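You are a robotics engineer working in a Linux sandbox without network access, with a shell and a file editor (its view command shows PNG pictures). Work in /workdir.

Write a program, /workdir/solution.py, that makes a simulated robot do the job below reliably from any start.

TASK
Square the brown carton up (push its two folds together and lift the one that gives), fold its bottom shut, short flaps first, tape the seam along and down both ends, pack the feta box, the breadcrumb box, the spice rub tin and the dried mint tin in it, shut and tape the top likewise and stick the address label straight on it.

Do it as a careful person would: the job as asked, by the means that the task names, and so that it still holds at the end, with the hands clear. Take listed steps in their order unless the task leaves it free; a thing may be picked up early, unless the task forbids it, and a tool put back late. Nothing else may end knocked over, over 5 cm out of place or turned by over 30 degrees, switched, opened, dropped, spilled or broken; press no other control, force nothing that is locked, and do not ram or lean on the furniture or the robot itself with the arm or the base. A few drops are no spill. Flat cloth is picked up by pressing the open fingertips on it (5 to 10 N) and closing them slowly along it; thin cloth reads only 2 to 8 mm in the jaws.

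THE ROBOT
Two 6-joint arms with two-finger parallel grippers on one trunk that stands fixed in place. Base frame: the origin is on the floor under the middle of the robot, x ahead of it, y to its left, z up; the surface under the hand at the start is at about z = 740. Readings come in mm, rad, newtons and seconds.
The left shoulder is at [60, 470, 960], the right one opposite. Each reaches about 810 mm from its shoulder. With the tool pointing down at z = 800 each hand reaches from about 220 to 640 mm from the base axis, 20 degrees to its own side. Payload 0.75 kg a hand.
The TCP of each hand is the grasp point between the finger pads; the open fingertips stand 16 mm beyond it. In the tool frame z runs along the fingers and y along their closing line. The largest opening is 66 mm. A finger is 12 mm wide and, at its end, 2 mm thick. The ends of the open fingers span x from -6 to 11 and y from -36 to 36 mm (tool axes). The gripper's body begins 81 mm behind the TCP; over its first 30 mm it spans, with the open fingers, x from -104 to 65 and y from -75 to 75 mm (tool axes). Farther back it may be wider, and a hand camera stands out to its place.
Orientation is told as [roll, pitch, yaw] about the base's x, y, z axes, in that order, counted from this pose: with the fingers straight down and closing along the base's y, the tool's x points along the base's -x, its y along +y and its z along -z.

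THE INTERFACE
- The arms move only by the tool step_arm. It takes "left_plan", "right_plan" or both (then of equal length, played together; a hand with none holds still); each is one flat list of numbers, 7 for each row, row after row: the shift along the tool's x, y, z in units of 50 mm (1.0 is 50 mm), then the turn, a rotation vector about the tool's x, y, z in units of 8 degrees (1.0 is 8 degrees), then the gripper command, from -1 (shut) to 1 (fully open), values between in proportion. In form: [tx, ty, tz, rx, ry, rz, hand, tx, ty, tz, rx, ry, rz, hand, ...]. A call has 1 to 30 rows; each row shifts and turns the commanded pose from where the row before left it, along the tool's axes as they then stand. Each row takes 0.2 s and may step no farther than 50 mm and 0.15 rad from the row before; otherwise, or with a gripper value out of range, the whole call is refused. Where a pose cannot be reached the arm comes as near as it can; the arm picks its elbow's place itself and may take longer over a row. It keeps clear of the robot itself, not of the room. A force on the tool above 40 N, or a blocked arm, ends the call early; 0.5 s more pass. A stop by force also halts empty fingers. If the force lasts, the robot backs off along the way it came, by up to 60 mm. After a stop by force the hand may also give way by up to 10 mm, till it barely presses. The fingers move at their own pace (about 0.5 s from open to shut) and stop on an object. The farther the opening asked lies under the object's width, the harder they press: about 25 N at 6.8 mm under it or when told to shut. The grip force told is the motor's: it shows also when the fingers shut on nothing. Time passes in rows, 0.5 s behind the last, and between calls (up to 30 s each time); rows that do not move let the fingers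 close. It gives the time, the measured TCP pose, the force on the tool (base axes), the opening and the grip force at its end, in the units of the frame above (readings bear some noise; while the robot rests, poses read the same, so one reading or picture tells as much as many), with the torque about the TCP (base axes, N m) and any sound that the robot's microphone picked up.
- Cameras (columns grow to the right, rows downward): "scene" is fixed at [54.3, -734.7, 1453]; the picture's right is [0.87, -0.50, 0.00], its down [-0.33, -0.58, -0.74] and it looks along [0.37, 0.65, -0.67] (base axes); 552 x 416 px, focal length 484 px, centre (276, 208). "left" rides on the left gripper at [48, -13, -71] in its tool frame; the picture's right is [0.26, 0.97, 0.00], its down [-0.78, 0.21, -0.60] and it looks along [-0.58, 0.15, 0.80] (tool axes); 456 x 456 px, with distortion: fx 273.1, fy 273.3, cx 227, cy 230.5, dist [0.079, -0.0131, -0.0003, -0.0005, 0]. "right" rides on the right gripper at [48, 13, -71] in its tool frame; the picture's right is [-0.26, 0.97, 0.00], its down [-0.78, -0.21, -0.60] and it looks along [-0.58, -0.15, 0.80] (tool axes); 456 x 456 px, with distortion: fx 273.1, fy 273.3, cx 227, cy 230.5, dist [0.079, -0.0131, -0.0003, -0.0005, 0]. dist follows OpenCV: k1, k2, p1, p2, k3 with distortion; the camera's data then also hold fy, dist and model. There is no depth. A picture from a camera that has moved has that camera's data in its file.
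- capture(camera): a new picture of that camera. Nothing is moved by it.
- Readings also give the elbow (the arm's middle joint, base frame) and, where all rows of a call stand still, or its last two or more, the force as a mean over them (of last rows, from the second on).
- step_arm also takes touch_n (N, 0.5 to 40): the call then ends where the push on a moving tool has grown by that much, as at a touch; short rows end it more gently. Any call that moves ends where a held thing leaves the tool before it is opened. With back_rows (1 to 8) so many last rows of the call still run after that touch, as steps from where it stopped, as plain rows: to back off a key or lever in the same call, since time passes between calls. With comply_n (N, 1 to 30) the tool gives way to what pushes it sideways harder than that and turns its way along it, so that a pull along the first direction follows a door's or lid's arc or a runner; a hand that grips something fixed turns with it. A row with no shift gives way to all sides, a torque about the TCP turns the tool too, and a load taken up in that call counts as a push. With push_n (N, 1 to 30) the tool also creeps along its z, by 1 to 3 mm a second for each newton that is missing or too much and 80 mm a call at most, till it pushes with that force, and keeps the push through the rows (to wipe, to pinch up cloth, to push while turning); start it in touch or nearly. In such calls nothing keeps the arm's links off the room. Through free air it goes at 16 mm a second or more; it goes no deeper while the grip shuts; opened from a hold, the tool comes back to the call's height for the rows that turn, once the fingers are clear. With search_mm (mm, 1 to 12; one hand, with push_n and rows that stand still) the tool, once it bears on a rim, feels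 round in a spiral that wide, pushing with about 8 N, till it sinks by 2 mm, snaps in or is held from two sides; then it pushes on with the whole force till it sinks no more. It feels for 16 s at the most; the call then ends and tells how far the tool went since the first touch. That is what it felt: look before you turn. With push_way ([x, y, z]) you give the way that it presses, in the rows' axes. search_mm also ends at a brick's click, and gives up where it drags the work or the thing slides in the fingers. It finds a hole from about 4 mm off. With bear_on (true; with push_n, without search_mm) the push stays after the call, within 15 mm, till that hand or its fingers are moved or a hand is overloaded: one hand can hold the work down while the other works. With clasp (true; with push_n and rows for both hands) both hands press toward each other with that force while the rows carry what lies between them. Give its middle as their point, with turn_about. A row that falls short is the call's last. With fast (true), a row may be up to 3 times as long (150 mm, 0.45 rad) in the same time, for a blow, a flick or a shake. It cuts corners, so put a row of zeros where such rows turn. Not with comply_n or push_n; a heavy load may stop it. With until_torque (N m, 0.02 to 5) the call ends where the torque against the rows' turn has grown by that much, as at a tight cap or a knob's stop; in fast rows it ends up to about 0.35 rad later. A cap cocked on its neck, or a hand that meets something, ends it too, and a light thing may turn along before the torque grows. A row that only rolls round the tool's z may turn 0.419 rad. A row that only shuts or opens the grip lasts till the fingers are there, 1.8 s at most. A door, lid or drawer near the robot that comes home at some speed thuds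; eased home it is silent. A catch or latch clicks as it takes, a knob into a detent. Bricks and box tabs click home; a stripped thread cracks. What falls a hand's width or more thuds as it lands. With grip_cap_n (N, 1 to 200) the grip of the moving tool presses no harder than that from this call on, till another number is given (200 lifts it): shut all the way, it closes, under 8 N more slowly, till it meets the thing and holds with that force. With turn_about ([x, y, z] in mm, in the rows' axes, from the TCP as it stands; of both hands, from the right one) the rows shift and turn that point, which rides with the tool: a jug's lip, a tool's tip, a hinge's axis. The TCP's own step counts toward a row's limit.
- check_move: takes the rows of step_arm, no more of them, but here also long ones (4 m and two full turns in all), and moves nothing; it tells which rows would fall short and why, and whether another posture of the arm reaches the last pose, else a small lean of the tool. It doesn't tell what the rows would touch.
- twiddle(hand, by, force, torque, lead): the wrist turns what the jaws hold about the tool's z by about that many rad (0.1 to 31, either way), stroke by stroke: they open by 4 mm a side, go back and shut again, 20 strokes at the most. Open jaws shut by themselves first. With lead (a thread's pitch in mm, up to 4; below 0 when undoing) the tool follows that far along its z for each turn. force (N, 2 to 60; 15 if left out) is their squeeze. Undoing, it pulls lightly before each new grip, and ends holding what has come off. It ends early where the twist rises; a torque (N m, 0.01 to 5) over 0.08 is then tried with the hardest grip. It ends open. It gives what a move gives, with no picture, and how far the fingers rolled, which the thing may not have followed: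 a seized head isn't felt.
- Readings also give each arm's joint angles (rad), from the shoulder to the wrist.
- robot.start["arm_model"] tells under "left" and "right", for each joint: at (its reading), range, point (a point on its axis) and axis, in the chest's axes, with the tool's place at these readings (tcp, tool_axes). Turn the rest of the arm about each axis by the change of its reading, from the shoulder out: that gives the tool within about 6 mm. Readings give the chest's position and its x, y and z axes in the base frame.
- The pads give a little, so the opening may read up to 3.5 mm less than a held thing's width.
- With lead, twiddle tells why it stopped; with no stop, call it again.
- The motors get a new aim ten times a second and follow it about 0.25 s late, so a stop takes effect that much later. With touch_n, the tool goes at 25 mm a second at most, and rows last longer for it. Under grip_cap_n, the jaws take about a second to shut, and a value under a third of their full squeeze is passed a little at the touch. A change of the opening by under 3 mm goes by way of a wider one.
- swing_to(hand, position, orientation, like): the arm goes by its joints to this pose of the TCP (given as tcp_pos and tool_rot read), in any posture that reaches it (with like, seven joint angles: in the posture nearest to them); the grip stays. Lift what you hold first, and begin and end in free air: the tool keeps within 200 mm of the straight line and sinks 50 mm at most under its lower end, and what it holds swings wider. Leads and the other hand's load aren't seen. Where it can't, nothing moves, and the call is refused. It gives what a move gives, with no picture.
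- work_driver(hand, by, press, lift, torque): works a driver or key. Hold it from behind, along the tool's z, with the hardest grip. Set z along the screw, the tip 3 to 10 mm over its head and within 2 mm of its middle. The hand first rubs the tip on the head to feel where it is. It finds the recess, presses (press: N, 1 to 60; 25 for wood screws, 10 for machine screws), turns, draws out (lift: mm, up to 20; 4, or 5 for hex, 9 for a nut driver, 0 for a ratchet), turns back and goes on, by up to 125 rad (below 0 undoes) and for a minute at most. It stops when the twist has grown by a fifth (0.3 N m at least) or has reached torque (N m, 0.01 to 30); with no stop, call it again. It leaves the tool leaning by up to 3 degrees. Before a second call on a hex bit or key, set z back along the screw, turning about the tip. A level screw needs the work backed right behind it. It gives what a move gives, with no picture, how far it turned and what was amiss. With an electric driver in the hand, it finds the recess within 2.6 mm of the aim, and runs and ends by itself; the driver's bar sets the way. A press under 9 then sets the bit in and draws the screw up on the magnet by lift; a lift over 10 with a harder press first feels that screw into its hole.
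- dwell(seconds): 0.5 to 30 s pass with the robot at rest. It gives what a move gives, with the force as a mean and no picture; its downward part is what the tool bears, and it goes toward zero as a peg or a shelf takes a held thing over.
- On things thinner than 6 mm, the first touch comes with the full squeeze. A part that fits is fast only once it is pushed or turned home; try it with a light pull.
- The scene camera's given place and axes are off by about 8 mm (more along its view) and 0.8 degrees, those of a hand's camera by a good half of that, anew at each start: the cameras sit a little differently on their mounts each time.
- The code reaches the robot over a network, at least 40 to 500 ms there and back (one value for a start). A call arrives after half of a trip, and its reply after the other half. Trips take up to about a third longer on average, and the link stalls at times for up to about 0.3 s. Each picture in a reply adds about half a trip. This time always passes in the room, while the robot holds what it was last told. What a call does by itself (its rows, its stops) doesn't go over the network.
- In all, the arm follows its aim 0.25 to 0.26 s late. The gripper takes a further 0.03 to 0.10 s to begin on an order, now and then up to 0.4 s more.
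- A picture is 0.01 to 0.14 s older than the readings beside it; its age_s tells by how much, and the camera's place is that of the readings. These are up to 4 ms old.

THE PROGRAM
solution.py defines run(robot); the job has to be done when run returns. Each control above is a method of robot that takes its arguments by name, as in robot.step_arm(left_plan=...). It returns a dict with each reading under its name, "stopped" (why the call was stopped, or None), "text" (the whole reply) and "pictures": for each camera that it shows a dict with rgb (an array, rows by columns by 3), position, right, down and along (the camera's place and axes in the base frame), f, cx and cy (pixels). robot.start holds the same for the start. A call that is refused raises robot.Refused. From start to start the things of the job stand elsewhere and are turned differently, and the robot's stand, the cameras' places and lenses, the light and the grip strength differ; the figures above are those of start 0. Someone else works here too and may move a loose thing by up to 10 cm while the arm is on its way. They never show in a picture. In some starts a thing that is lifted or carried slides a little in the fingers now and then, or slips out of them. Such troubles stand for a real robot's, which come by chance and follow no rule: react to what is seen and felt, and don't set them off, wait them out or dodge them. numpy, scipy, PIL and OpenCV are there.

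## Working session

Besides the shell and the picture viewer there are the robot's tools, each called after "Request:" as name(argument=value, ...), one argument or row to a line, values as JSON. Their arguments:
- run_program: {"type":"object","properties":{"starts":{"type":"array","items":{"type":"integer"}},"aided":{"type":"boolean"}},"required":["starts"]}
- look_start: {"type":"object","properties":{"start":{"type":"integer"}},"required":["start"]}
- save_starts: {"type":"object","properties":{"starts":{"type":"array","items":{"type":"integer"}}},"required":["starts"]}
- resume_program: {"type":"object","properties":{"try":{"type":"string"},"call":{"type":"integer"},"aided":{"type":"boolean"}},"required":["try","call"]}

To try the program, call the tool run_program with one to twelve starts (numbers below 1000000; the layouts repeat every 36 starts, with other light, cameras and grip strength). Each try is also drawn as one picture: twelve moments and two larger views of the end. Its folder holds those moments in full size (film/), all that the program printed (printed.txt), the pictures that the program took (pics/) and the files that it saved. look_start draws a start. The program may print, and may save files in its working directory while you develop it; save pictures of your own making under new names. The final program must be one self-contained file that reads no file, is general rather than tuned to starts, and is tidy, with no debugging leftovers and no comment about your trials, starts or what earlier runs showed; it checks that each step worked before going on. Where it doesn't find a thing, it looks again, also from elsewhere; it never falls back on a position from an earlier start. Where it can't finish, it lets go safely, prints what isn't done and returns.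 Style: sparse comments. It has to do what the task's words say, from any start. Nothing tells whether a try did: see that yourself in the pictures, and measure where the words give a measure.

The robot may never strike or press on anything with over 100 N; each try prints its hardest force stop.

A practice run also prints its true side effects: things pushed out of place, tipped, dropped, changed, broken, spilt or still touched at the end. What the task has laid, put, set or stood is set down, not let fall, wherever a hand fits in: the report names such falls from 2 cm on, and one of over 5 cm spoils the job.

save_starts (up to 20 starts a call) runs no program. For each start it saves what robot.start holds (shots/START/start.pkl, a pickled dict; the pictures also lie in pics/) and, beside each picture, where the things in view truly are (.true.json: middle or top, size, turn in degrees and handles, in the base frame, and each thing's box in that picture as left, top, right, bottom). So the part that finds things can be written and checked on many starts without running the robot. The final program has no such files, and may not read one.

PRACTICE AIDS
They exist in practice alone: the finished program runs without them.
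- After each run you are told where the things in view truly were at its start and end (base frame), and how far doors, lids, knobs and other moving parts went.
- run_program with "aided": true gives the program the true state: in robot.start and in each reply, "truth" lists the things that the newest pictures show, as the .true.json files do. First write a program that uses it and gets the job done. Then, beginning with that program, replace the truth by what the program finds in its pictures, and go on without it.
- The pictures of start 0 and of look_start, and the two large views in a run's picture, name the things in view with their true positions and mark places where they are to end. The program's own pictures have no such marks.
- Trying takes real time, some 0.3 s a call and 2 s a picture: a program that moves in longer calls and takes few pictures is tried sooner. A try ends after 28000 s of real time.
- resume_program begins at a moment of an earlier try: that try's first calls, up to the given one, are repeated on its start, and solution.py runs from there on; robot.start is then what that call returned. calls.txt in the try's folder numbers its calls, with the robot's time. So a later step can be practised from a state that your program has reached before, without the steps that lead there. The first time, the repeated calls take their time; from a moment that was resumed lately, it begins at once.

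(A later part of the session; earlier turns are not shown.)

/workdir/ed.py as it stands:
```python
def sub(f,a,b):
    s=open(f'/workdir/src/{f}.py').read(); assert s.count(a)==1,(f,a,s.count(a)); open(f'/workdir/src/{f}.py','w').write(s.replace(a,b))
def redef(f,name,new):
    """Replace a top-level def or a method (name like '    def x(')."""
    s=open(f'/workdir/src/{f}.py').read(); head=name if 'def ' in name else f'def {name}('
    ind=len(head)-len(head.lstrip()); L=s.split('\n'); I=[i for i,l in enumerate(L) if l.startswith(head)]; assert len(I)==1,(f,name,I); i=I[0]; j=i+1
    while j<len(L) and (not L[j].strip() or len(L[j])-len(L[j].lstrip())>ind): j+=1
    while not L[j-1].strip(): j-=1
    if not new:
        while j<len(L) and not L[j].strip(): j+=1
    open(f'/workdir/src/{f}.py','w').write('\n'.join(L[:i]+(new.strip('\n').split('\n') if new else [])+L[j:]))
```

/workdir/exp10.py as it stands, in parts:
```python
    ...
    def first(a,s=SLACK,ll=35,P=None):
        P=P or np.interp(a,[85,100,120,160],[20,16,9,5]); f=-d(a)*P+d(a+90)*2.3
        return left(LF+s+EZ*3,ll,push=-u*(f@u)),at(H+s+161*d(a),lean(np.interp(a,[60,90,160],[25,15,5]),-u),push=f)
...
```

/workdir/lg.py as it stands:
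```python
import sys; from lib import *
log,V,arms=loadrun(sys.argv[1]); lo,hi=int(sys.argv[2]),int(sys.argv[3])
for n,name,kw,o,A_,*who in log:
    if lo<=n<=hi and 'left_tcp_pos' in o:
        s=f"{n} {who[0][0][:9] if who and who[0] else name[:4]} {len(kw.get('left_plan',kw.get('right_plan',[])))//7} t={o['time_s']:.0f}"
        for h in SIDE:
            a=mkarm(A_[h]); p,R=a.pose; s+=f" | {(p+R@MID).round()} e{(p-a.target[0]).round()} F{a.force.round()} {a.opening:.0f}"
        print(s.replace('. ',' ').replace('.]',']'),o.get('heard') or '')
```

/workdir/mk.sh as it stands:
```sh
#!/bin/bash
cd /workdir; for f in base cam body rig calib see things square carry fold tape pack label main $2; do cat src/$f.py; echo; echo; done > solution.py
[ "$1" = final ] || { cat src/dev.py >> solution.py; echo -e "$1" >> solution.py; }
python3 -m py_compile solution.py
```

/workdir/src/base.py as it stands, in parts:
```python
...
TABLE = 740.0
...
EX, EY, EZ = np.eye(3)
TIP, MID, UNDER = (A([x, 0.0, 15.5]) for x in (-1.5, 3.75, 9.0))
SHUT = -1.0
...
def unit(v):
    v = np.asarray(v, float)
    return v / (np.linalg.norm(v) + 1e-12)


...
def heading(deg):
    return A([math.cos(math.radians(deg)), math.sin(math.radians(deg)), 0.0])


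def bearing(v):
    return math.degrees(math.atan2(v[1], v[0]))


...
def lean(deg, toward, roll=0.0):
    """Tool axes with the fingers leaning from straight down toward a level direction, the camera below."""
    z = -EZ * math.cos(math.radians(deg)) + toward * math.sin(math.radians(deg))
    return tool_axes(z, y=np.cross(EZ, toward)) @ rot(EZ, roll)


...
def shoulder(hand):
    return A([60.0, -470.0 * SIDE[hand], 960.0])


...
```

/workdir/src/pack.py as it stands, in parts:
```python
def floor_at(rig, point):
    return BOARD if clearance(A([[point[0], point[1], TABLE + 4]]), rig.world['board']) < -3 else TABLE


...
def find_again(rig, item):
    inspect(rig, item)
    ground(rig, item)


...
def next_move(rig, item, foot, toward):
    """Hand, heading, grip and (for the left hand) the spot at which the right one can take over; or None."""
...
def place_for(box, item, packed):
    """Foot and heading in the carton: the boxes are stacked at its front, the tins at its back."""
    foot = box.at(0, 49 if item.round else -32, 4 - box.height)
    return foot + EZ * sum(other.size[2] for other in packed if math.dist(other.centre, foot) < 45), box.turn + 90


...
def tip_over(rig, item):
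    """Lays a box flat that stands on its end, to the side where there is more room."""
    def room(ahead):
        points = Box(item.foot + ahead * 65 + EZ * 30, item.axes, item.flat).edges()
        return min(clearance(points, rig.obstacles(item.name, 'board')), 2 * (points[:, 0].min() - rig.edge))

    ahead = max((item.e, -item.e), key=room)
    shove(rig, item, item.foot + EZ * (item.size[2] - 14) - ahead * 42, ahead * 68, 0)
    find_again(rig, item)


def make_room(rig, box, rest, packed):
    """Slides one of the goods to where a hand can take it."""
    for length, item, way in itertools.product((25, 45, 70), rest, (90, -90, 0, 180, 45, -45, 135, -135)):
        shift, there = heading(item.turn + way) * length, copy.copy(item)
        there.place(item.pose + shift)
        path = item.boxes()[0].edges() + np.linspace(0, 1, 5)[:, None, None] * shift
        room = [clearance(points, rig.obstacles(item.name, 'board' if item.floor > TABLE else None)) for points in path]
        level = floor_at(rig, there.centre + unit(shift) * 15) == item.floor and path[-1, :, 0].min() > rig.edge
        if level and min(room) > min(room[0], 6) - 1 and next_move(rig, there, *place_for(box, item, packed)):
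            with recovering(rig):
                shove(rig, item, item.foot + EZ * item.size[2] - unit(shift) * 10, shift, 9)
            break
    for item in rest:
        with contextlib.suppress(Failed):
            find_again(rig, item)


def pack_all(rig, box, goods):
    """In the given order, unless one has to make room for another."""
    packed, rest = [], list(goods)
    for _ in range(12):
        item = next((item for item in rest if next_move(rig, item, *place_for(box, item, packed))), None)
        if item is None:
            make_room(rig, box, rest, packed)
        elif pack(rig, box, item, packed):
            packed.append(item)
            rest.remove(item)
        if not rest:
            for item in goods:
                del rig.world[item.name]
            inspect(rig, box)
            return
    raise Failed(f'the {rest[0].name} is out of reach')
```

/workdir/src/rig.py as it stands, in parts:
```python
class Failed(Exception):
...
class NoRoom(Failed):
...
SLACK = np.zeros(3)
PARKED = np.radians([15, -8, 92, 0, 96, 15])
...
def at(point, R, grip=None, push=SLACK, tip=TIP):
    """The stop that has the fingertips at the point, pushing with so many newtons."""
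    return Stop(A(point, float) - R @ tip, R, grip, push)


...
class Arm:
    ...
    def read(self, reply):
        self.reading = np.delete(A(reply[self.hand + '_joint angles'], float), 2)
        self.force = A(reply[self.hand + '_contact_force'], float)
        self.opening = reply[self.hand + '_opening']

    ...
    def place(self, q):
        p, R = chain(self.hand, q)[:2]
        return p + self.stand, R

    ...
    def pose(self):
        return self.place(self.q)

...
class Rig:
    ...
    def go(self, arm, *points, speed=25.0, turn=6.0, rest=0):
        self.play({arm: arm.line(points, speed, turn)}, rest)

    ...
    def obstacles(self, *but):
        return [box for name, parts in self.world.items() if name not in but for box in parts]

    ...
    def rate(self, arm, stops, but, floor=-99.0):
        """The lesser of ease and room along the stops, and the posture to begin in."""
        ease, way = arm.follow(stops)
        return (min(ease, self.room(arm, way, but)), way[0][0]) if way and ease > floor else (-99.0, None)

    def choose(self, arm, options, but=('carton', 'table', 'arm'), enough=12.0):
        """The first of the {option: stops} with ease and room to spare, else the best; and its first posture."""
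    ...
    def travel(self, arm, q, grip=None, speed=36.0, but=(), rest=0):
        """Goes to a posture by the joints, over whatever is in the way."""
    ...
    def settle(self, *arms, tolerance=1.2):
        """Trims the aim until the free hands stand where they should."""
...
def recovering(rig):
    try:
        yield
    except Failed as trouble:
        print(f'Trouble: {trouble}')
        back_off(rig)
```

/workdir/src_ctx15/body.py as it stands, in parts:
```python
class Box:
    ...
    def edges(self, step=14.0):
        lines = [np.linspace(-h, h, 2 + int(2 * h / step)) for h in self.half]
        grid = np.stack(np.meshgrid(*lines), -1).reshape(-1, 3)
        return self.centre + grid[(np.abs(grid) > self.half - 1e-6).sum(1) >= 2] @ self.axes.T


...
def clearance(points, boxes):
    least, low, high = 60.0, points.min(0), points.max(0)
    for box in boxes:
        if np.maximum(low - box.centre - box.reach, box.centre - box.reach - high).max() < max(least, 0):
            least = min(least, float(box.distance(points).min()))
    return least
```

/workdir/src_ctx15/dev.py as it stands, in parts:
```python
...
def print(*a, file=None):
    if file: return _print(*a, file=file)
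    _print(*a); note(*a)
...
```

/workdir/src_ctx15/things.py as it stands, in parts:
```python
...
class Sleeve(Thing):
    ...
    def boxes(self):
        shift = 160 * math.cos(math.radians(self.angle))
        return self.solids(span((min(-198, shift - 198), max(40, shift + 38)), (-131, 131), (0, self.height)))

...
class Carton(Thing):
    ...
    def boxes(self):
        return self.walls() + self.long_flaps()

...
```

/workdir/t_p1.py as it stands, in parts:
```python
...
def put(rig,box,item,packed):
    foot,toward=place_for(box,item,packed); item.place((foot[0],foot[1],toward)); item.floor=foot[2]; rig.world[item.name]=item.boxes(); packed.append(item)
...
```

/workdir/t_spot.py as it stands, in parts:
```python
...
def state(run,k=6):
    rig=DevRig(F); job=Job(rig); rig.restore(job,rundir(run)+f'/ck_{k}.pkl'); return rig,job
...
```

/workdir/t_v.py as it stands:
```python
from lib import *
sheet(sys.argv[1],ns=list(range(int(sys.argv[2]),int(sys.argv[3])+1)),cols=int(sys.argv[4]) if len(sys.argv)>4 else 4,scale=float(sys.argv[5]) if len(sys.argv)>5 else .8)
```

```bash
cd /workdir && python3 lg.py 075_start226 385 412 | cut -c1-170; python3 t_v.py 075_start226 380 412 4 0.8; cat t_p1.py t_p3.py x_relay.py; cat hall.sh
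```

```text
385 pick_up 2 t=716 | [ 361  389 1083] e[-0 -1  2] F[ 2 -1  0] 66 | [299  90 771] e[-1  1 -1] F[-3 -8  3] 48 
386 pick_up 4 t=717 | [ 361  389 1083] e[-0 -1  2] F[ 3 -2 -1] 66 | [299  90 846] e[-1  0  4] F[-0 -0 -5] 48 
387 run_route 21 t=722 | [ 361  389 1083] e[-0 -1  2] F[ 3 -1 -1] 66 | [ 413 -206  950] e[-1 -3  0] F[0 1 3] 48 
388 set_down 4 t=723 | [ 361  389 1083] e[-0 -1  2] F[ 3 -1 -1] 66 | [ 413 -206  879] e[-1 -3  1] F[-0  0  4] 48 
389 set_down 1 t=724 | [ 361  389 1084] e[-1 -1  3] F[ 3 -1 -1] 66 | [ 414 -204  877] e[ 0 -1 -2] F[-6 -5 -0] 48 
390 set_down 1 t=725 | [ 361  389 1084] e[-0 -1  4] F[ 2 -0  0] 66 | [ 415 -203  878] e[ 1 -0 -1] F[-5 -5 -1] 48 
391 set_down 2 t=726 | [ 361  389 1084] e[-0 -1  4] F[ 2 -1 -1] 66 | [ 415 -202  860] e[-0 -1  1] F[1 1 2] 48 
392 set_down 1 t=726 | [ 361  389 1084] e[-0 -1  4] F[ 3 -2 -0] 66 | [ 425 -195  855] e[-0 -1  1] F[-6 -5  0] 48 
393 set_down 3 t=728 | [ 361  389 1084] e[-0 -1  4] F[3 0 0] 66 | [ 424 -194  820] e[-2  0  2] F[1 0 3] 48 
394 set_down 1 t=729 | [ 361  389 1084] e[-0 -1  4] F[ 2 -0  0] 66 | [ 426 -195  816] e[ 1 -1 -2] F[-6 -5  2] 48 
395 set_down 1 t=730 | [ 361  389 1084] e[-0 -1  4] F[ 1 -1  0] 66 | [ 426 -196  817] e[ 0 -1 -1] F[ 8  4 -4] 48 
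396 set_down 1 t=730 | [ 361  389 1085] e[-1 -1  4] F[ 2 -0  0] 66 | [ 425 -195  818] e[-0 -0 -1] F[ 5  4 -4] 48 
397 set_down 3 t=732 | [ 361  389 1085] e[-1 -1  4] F[ 3 -1  0] 66 | [ 423 -195  803] e[-2 -0 -2] F[-0 -0  8] 48 
398 set_down 3 t=733 | [ 361  389 1085] e[-1 -1  4] F[ 2 -0  1] 66 | [ 423 -195  803] e[-3 -1 -4] F[ 0  0 -5] 66 
399 set_down 10 t=735 | [ 361  389 1085] e[-1 -1  4] F[ 2 -1 -0] 66 | [ 415 -203  949] e[ 0  0 -0] F[ 0  0 -4] 66 
401 run_route 13 t=755 | [ 360  389 1086] e[-1 -1  5] F[ 2 -0  0] 66 | [398 -29 839] e[ 4  1 17] F[ 3  4 19] 0 
402 shove 1 t=756 | [ 360  389 1086] e[-1 -1  5] F[ 1 -0  0] 66 | [398 -28 840] e[ 5  2 18] F[ 0 -1 28] 0 
403 shove 1 t=756 | [ 360  389 1086] e[-1 -1  5] F[ 2 -2  1] 66 | [397 -26 840] e[ 3  4 18] F[-2 -4 38] 0 
404 shove 1 t=757 | [ 360  389 1086] e[0 0 0] F[-0  0  0] 66 | [396 -27 840] e[0 0 0] F[-1 -1  4] 0 
406 withdraw 8 t=760 | [ 360  389 1086] e[0 0 0] F[ 0 -0 -1] 66 | [381 -31 925] e[ -4   2 -18] F[ 1  1 -4] 0 
407 run_route 5 t=761 | [ 361  390 1086] e[0 0 0] F[-0  1 -0] 66 | [329 -86 984] e[-1  0  3] F[ 4  8 -0] 66 
408 run_route 0 t=762 | [ 361  390 1086] e[0 0 0] F[ 0  0 -1] 66 | [328 -87 985] e[-1 -0  3] F[-2 -3 -2] 66 
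409 run_route 12 t=765 | [351  79 973] e[0 2 5] F[-5  7 -2] 66 | [328 -87 985] e[-1 -1  3] F[-1 -2  0] 66 
410 run_route 0 t=766 | [350  78 973] e[-1  1  5] F[-5  4 -2] 66 | [328 -87 985] e[-1 -1  3] F[ 1 -1 -1] 66 
from t_spot import *
def show(rig,box,item,packed):
    foot,toward=place_for(box,item,packed)
    options = [(k, 0) for k in (0, 8, 13, 18)] if item.round else [(k, d) for d in (0, 12, 20, 26) for k in (0, 8, 15)]
    print(item.name,'place',foot,toward)
    print(' rated',[(g,round(reaches(rig,rig.right,item,foot,toward,g,60))) for g in options])
    print(' ease',[(g,round(rig.right.follow(item.way(foot,toward,g,60))[0])) for g in options])
    print(' left',[(k,[round(reaches(rig,rig.left,item,item.foot,h,(k,0))) for h in item.headings()]) for k in (0,15,-15,30,-30)])
    print(' right',[(g,[round(reaches(rig,rig.right,item,item.foot,h,g)) for h in item.headings()]) for g in options[::3]])
    print(' move',next_move(rig,item,foot,toward))
def put(rig,box,item,packed):
    foot,toward=place_for(box,item,packed); item.place((foot[0],foot[1],toward)); item.floor=foot[2]; rig.world[item.name]=item.boxes(); packed.append(item)
if __name__=='__main__':
    rig,job=state('073_start177'); box=job.box; feta,bread,a,b=job.goods; P=[]
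    print(box.pose,box.short,box.long,rig.edge)
    for g in (a,b,feta): put(rig,box,g,P)
    show(rig,box,bread,P)
    rig,job=state('073_start183'); box=job.box; feta,bread,a,b=job.goods; P=[]
    print(box.pose,box.short,box.long,rig.edge)
    show(rig,box,feta,P)
    for g in (bread,a,b): put(rig,box,g,P)
    show(rig,box,feta,P)
from t_p1 import *
rig,job=state('074_start205'); box=job.box; feta,bread,a,b=job.goods; P=[]
feta.place((362,-8,45)); feta.floor=BOARD; rig.world[feta.name]=feta.boxes()
for g in (bread,a,b): put(rig,box,g,P)
print(box.pose, rig.world['board'][0].centre, floor_at(rig,feta.centre), job.label.pose)
show(rig,box,feta,P)
item=feta
for length, way in itertools.product((25, 45, 70), (90, -90, 0, 180, 45, -45, 135, -135)):
    shift, there = heading(item.turn + way) * length, copy.copy(item)
    there.place(item.pose + shift)
    path = item.boxes()[0].edges() + np.linspace(0, 1, 5)[:, None, None] * shift
    room = [clearance(points, rig.obstacles(item.name, 'board')) for points in path]
    print(length,way,there.pose,floor_at(rig, there.centre + unit(shift) * 15), np.round(room), (lambda m:m and (m[0].hand,*m[1:]))(next_move(rig, there, *place_for(box, item, P))))
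_pu=pick_up; _sl=shove; dice=np.random.default_rng(int(sys.argv[3])+1000*int(os.environ.get('SEED',0))); _pa=pack_all; todo=[]
def shove(rig,item,start,shift,f): _sl(rig,item,start,shift,f); item.place(item.pose+shift); rig.notes.append(f'slide {item.name[:4]}{shift[:2].round()}')
def pack_all(rig,box,goods): todo[:]=[goods[dice.integers(4)] if dice.random()<.3 else goods[0]]; _pa(rig,box,goods)
def pick_up(rig,arm,it,toward,grip):
    if arm is rig.right and it in todo:
        todo.clear(); p=it.pose.copy()
        rig.travel(arm, rig.choose(arm, {0: it.way(it.foot, toward, grip)}, (it.name, 'table'))[1], 1.0)
        for _ in range(400):
            d=heading(dice.uniform(0,360))*dice.uniform(55,100); it.place(p+d); it.floor=TABLE; P=it.boxes()[0].edges()
            c=clearance(P,rig.obstacles(it.name))
            if 3<c and P[:,0].min()>rig.edge: break
        else: it.place(p); d*=0
        rig.world[it.name]=it.boxes(); rig.notes.append(f'moved {it.name[:4]}{p.round()}->{it.pose[:2].round()} c={c:.0f}'); raise Failed('moved')
    _pu(rig,arm,it,toward,grip)
#!/bin/bash
cd /workdir; export OMP_NUM_THREADS=1 OPENBLAS_NUM_THREADS=1; a=$1; b=$2; shift 2; S=${@:-$(seq 0 35)}
echo $S | tr ' ' '\n' | xargs -P2 -n2 python3 harness.py $a $b | sort -n
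```

View /workdir/v/a.png

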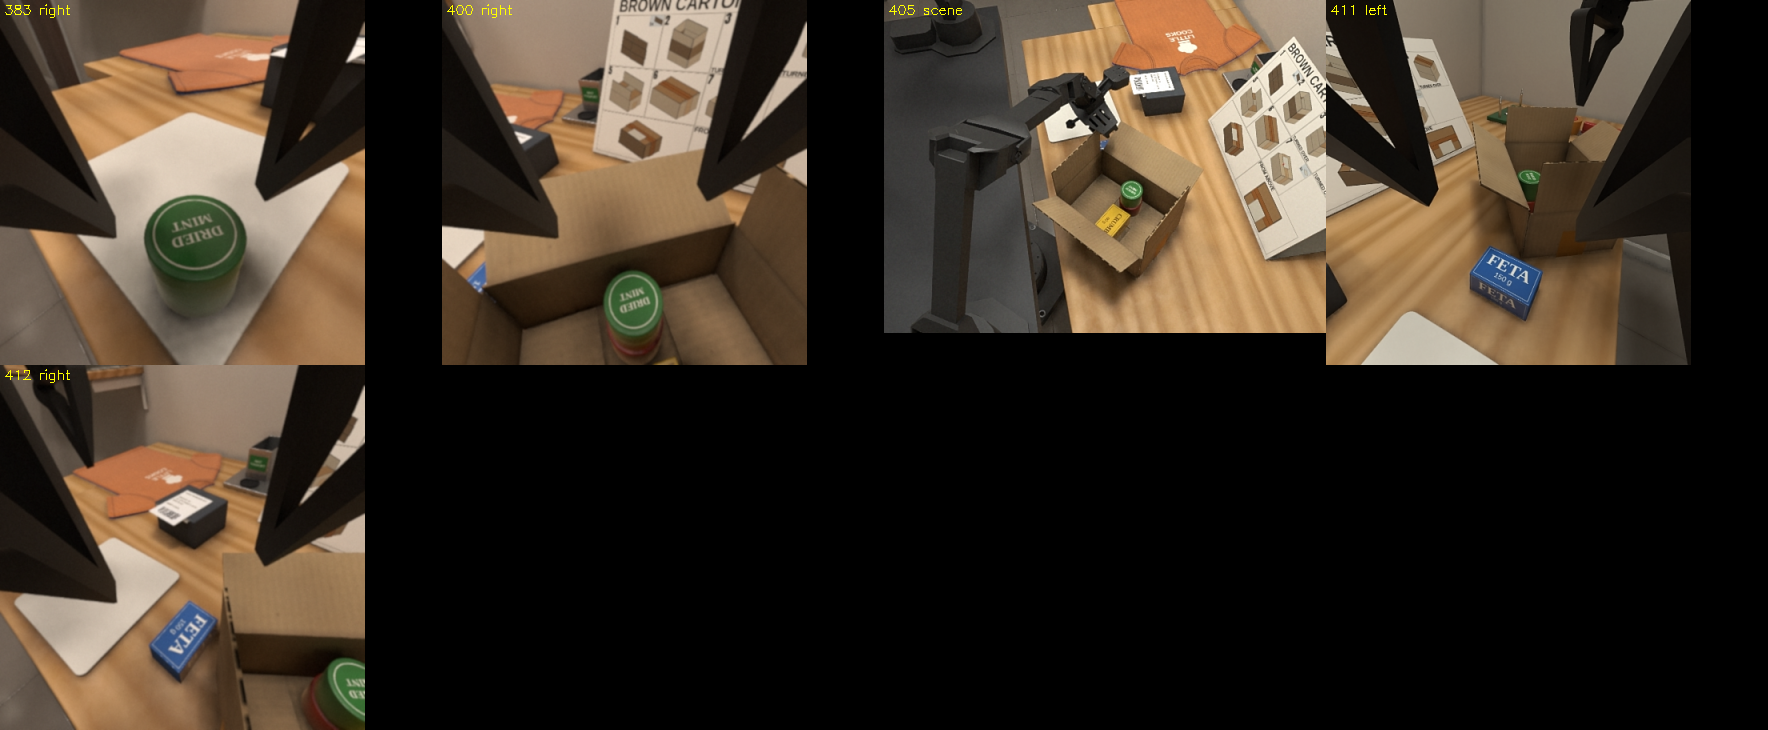

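```bash
cd /workdir && cp -r src src_ctx16 && python3 - <<'E'
from ed import *
redef('pack','shove','''def shove_way(rig, item, start, shift, force):
    """For moving the item with the shut fingers, pressing down with the force: room, hand, first posture and stops."""
    end, down = start + shift, -EZ * force
    points = (start + EZ * 45, SLACK), (start, down), (end, unit(shift) * 3 + down), (end + EZ * 45, SLACK)
    best = -99.0, None, None, None
    for k, h, arm in itertools.product((5, 18, 30, 40), (0, 30, -30, 60, -60), (rig.left, rig.right)):
        stops = [at(p, lean(k, heading(bearing(start - shoulder(arm.hand)) + h)), SHUT, push, UNDER) for p, push in points]
        score, q = rig.rate(arm, stops, (item.name, 'arm'), best[0])
        if score > best[0]:
            best = score, arm, q, stops
        if score >= 12:
            break
    return best


def shove(rig, room, arm, q, stops):
    if room < 0:
        raise NoRoom('no hand has room to push')
    rig.travel(rig.left if arm is rig.right else rig.right, PARKED)
    rig.travel(arm, q, SHUT)
    rig.settle(arm, tolerance=2.0)
    rig.go(arm, *stops[1:], speed=6)
''')
sub('pack','''    shove(rig, item, item.foot + EZ * (item.size[2] - 14) - ahead * 42, ahead * 68, 0)
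''','''    shove(rig, *shove_way(rig, item, item.foot + EZ * (item.size[2] - 14) - ahead * 42, ahead * 68, 0))
''')
redef('pack','make_room','''def slides(rig, box, rest, packed):
    """Ways of sliding one of the goods to where a hand can take it, the shortest first."""
    for length, item, way in itertools.product((25, 45, 70), rest, (90, -90, 0, 180, 45, -45, 135, -135)):
        shift, there = heading(item.turn + way) * length, copy.copy(item)
        there.place(item.pose + shift)
        path = item.boxes()[0].edges() + np.linspace(0, 1, 5)[:, None, None] * shift
        room = [clearance(points, rig.obstacles(item.name, 'board' if item.floor > TABLE else None)) for points in path]
        level = floor_at(rig, there.centre + unit(shift) * 15) == item.floor and path[-1, :, 0].min() > rig.edge
        if level and min(room) > min(room[0], 6) - 1 and next_move(rig, there, *place_for(box, item, packed)):
            yield shove_way(rig, item, item.foot + EZ * item.size[2] - unit(shift) * 10, shift, 9)


def make_room(rig, box, rest, packed, skip):
    """Passes over so many of the ways, which have not helped."""
    ways = (way for way in slides(rig, box, rest, packed) if way[0] > 4)
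    for way in list(itertools.islice(ways, skip + 1))[-1:]:
        with recovering(rig):
            shove(rig, *way)
    for item in rest:
        with contextlib.suppress(Failed):
            find_again(rig, item)
''')
sub('pack','''    packed, rest = [], list(goods)
    for _ in range(12):''','''    packed, rest, slid = [], list(goods), itertools.count()
    for _ in range(12):''')
sub('pack','''            make_room(rig, box, rest, packed)''','''            make_room(rig, box, rest, packed, next(slid) // 2)''')
E
cat > t_p4.py <<'E'
from t_p1 import *
import time
rig,job=state('075_start226'); box=job.box; feta,bread,a,b=job.goods; P=[]
feta.place((379,-24,180)); feta.floor=TABLE; rig.world[feta.name]=feta.boxes()
for g in (bread,a,b): put(rig,box,g,P)
print(box.pose, box.short, box.long)
t=time.time()
for w in slides(rig,box,[feta],P):
    print(round(w[0],1), w[1] and w[1].hand, w[3] and (w[3][2].p-w[3][1].p).round(), round(time.time()-t,1))
E
./mk.sh 'LAST=10'; cat t_spot.py | head -30; python3 t_p4.py
```

```text
from lib import *
import time
start=pickle.load(open('/workdir/shots/0/start.pkl','rb'))
class F: start=start
def state(run,k=6):
    rig=DevRig(F); job=Job(rig); rig.restore(job,rundir(run)+f'/ck_{k}.pkl'); return rig,job
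if __name__=='__main__':
    rig,job=state('069_start138'); box=job.box; print(box.pose,box.long,box.short,rig.edge,[(g.name,g.pose) for g in job.goods], rig.world['board'][0].centre)
    feta,bread,a,b=job.goods
    for g in (feta,a,b): rig.world[g.name]=[]
    foot,toward=place_for(box,bread,[])
    options=[(k, d) for d in (0, 12, 20, 26) for k in (0, 8, 15)]
    print([(round(reaches(rig,rig.right,bread,foot+EZ*36,toward,g,60)),g) for g in options])
    print([(k,[round(reaches(rig,rig.left,bread,bread.foot,h,(k,0))) for h in bread.headings()]) for k in (0,15,-15,30,-30)])
    S=free_spots(rig,bread); print(len(S))
    for h,spot in S:
        r=[[round(reaches(rig,rig.right,bread,spot,h+e,g)) for e in (0,180)] for g in ((0,0),(0,12),(8,12),(15,12),(15,0))]
        l=[[round(reaches(rig,rig.left,bread,spot,h+e,(k,0),70)) for e in (0,180)] for k in (0,15,-15,30)]
        if max(map(max,r))>0 and max(map(max,l))>0: print(h,spot,r,l)
[ 385.62 -223.62  -52.9 ] [0.0, 0.0] [-51.0, -60.0]
18.4 left [ 0. 25.  0.] 2.6
12.9 left [-25.   0.   0.] 5.4
12.8 left [-18.  18.   0.] 11.0
12.1 left [-45.   0.   0.] 16.2
12.8 left [-32.  32.   0.] 18.8
15.9 left [-70.   0.   0.] 21.4
```

```bash
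cd /workdir && python3 - <<'E'
from ed import *
sub('pack','''    if room < 0:
        raise NoRoom''','''    if room < -5:
        raise NoRoom''')
sub('pack','''if way[0] > 4)''','''if way[0] > 4 - 2 * skip)''')
E
cat > x_relay.py <<'E'
_pu=pick_up; _sl=shove; dice=np.random.default_rng(int(sys.argv[3])+1000*int(os.environ.get('SEED',0))); _pa=pack_all; todo=[]; _G=[]
def shove(rig,room,arm,q,stops):
    _sl(rig,room,arm,q,stops); shift=stops[2].p-stops[1].p; tip=stops[1].p+stops[1].R@UNDER
    item=min(_G,key=lambda g: math.dist(g.centre[:2],tip[:2])); item.place(item.pose+shift); rig.notes.append(f'slide {item.name[:4]}{shift[:2].round()} {arm.hand[0]}{room:.0f}')
def pack_all(rig,box,goods): _G[:]=goods; todo[:]=[goods[dice.integers(4)] if dice.random()<.3 else goods[0]]; _pa(rig,box,goods)
def pick_up(rig,arm,it,toward,grip):
    if arm is rig.right and it in todo:
        todo.clear(); p=it.pose.copy()
        rig.travel(arm, rig.choose(arm, {0: it.way(it.foot, toward, grip)}, (it.name, 'table'))[1], 1.0)
        for _ in range(400):
            d=heading(dice.uniform(0,360))*dice.uniform(55,100); it.place(p+d); it.floor=TABLE; P=it.boxes()[0].edges()
            c=clearance(P,rig.obstacles(it.name))
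            if 3<c and P[:,0].min()>rig.edge: break
        else: it.place(p); d*=0
        rig.world[it.name]=it.boxes(); rig.notes.append(f'moved {it.name[:4]}{p.round()}->{it.pose[:2].round()} c={c:.0f}'); raise Failed('moved')
    _pu(rig,arm,it,toward,grip)
E
./mk.sh 'LAST=10'; time (SEED=3 X=x_relay.py ./hall.sh 6 7 2>&1 | grep -v "^Trouble" | cut -c1-230)
```

```text
0 ok t=715 p=51 cpu=8 moved feta[275. -60. 135.]->[275. -60.] c=42 set_down:r=2 set_down:r=2 Trouble: moved
1 ok t=759 p=55 cpu=15 moved feta[300.  15.  45.]->[304. -44.] c=40 set_down:r=-1 slide feta[-18.  18.] l15 shove:l:feta b=-1 Trouble: moved
2 ok t=700 p=51 cpu=8 moved feta[296.  18.  80.]->[296.  18.] c=-16 set_down:r=2 Trouble: moved
3 ok t=793 p=59 cpu=12 moved feta[300.  15.  45.]->[315. -40.] c=36 slide feta[-18.  18.] l12 set_down:r=4 shove:l:feta b=-1 Trouble: moved
4 ok t=774 p=57 cpu=8 moved feta[300.  15.  45.]->[376.  11.] c=30 set_down:r=2 Trouble: moved
5 ok t=755 p=55 cpu=18 moved feta[300.  15.  45.]->[345. -29.] c=27 slide feta[-18.  18.] l23 shove:l:feta b=-1 Trouble: moved
6 ok t=762 p=55 cpu=26 moved feta[300.  15.  45.]->[288. -83.] c=20 slide feta[ 0. 45.] l13 shove:l:feta b=-1 Trouble: moved
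7 ok t=755 p=55 cpu=6 moved feta[300.  15.  45.]->[348.  96.] c=50 set_down:r=2 Trouble: moved
8 ok t=731 p=53 cpu=8 moved feta[300.  15.   0.]->[367.  -6.] c=25 pick_up:r=5 set_down:r=2 set_down:r=2 Trouble: moved
9 ok t=703 p=51 cpu=8 moved feta[325.  15.  45.]->[325.  15.] c=5 set_down:r=4 set_down:r=4 Trouble: moved
10 ok t=726 p=53 cpu=9 moved spic[301. 105. -88.]->[312.   9.] c=5 set_down:r=-1 Trouble: moved
11 ok t=715 p=53 cpu=11 moved feta[325.  15.  45.]->[325.  15.] c=-14 set_down:r=4 pick_up:r=4 set_down:r=4 Trouble: moved
12 ok t=777 p=57 cpu=9 moved feta[300.  15.  45.]->[372.  18.] c=48 set_down:r=2 Trouble: moved
13 ok t=823 p=57 cpu=72 moved feta[364.  15.   0.]->[435. -16.] c=28 slide feta[-32.  32.] l18 shove:l:feta b=-1 Trouble: moved
14 ok t=786 p=55 cpu=9 moved feta[300. -15.   0.]->[371.  -4.] c=12 set_down:r=-1 Trouble: moved
15 ok t=765 p=55 cpu=12 moved feta[325.  15.  45.]->[325.  15.] c=0 set_down:r=4 Trouble: moved
16 ok t=721 p=53 cpu=17 moved feta[308.  27. -88.]->[308.  27.] c=-16 set_down:r=2 Trouble: moved
17 ok t=813 p=59 cpu=48 moved feta[364.  15.   0.]->[392. -36.] c=8 slide feta[ 0. 45.] l6 shove:l:feta b=-1 Trouble: moved
18 ok t=740 p=53 cpu=12 moved feta[300. -30. 180.]->[277. -91.] c=5 slide feta[ 0. 25.] l10 shove:l:feta b=-1 Trouble: moved
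19 ok t=762 p=55 cpu=7 moved feta[300. -15.   0.]->[389.   6.] c=3 set_down:r=-1 Trouble: moved
20 ok t=764 p=55 cpu=6 moved feta[300.  15.  45.]->[396.  23.] c=45 set_down:r=2 Trouble: moved
21 ok t=740 p=53 cpu=6 moved feta[300.  15.  90.]->[276. -49.] c=35 set_down:r=2 Trouble: moved
22 ok t=767 p=55 cpu=19 moved feta[300.  15.  45.]->[311. -52.] c=29 slide feta[-18.  18.] l22 shove:l:feta b=-1 Trouble: moved
23 ok t=761 p=55 cpu=26 moved feta[300.  15.   0.]->[373. -35.] c=11 slide feta[ 0. 25.] l13 shove:l:feta b=-1 Trouble: moved
24 ok t=786 p=57 cpu=21 moved feta[300.  15.   0.]->[379. -29.] c=16 slide feta[ 0. 25.] l14 shove:l:feta b=-1 Trouble: moved
25 ok t=733 p=53 cpu=6 moved spic[300.  15.  60.]->[357.  27.] c=11 set_down:r=2 Trouble: moved
26 ok t=756 p=55 cpu=19 moved feta[300. -30. 180.]->[383. -29.] c=9 slide feta[-45.   0.] l21 pick_up:r=4 shove:l:feta b=-1 Trouble: moved
27 ok t=759 p=55 cpu=19 moved feta[300.  15.  45.]->[316. -46.] c=31 slide feta[-18.  18.] l23 shove:l:feta b=-1 Trouble: moved
28 ok t=739 p=53 cpu=8 set_down:r=-1 moved drie[291.  84.  -5.]->[266. -13.] c=17 Trouble: moved
29 ok t=716 p=53 cpu=9 moved feta[360.  60.  90.]->[266.  87.] c=9 set_down:r=2 set_down:r=2 Trouble: moved
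30 FAILED the feta box is out of reach t=723 p=64 cpu=64 moved feta[314. -30.   0.]->[395. -32.] c=8 Trouble: moved
31 ok t=743 p=53 cpu=5 moved feta[300.  15.  45.]->[365.  28.] c=32 set_down:r=2 Trouble: moved
32 ok t=741 p=53 cpu=6 moved feta[300.  15.  45.]->[329.  69.] c=60 set_down:r=2 Trouble: moved
33 ok t=771 p=55 cpu=33 moved feta[300.  15.  45.]->[281. -81.] c=25 slide feta[ 0. 45.] l15 shove:l:feta b=-1 Trouble: moved
34 ok t=777 p=55 cpu=8 moved spic[325.  45.  60.]->[329. -49.] c=5 set_down:r=2 Trouble: moved
35 ok t=697 p=51 cpu=9 moved feta[300.  15.  45.]->[300.  15.] c=0 set_down:r=2 Trouble: moved
real	4m56.133s
user	9m44.017s
sys	0m0.716s
```

```bash
cd /workdir && cat > x_r30.py <<'E'
exec(open('/workdir/x_relay.py').read())
_mr=make_room
def make_room(rig,box,rest,packed,skip):
    item=rest[0]; print(box.pose, item.pose, rig.edge, rig.world['board'][0].centre, file=sys.stderr)
    for length, way in itertools.product((25, 45, 70, 95), (90, -90, 0, 180, 45, -45, 135, -135)):
        shift, there = heading(item.turn + way) * length, copy.copy(item)
        there.place(item.pose + shift)
        path = item.boxes()[0].edges() + np.linspace(0, 1, 5)[:, None, None] * shift
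        room = [clearance(points, rig.obstacles(item.name, 'board' if item.floor > TABLE else None)) for points in path]
        if min(room)>2: print(length,way,there.pose,floor_at(rig, there.centre + unit(shift) * 15), np.round(room), round(path[-1,:,0].min()), (lambda m:m and (m[0].hand,*m[1:]))(next_move(rig, there, *place_for(box, item, packed))), round(shove_way(rig, item, item.foot + EZ * item.size[2] - unit(shift) * 10, shift, 9)[0]), file=sys.stderr)
    sys.exit()
E
SEED=3 X=x_r30.py ./hall.sh 6 7 30 2>&1 | cut -c1-200
```

```text
[ 394. -215.  -52.] [395.48 -31.87   0.  ] 284.0 [423.5  122.25 744.  ]
25 0 [420.48 -31.87   0.  ] 740.0 [ 8.  9.  9. 10. 11.] 378 None 12
25 180 [370.48 -31.87   0.  ] 740.0 [8. 7. 7. 6. 5.] 328 None 14
45 0 [440.48 -31.87   0.  ] 740.0 [ 8.  9. 10. 12. 13.] 398 None 12
45 180 [350.48 -31.87   0.  ] 740.0 [8. 7. 6. 6. 6.] 308 None 14
70 0 [465.48 -31.87   0.  ] 740.0 [ 8. 10. 12. 14. 15.] 423 None 10
70 180 [325.48 -31.87   0.  ] 740.0 [8. 6. 6. 5. 6.] 283 ('right', 180.0, (0, 26), None) 14
95 0 [490.48 -31.87   0.  ] 740.0 [ 8. 11. 13. 15. 18.] 448 None 13
95 180 [300.48 -31.87   0.  ] 740.0 [8. 6. 6. 6. 6.] 258 ('right', 0.0, (8, 0), None) 14
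```

```bash
cd /workdir && python3 - <<'E'
from ed import *
sub('pack',''' == item.floor and path[-1, :, 0].min() > rig.edge
''',''' == item.floor and there.centre[0] > rig.edge + 30
''')
E
./mk.sh 'LAST=10'; SEED=3 X=x_relay.py ./hall.sh 6 7 30 17 2>&1 | cut -c1-200
```

```text
17 ok t=781 p=57 cpu=24 moved feta[364.  15.   0.]->[429.  28.] c=14 slide feta[-25.   0.] l16 shove:l:feta b=0 Trouble: moved
30 ok t=775 p=55 cpu=17 moved feta[314. -30.   0.]->[395. -32.] c=8 slide feta[-70.   0.] l14 shove:l:feta b=-1 Trouble: moved
```

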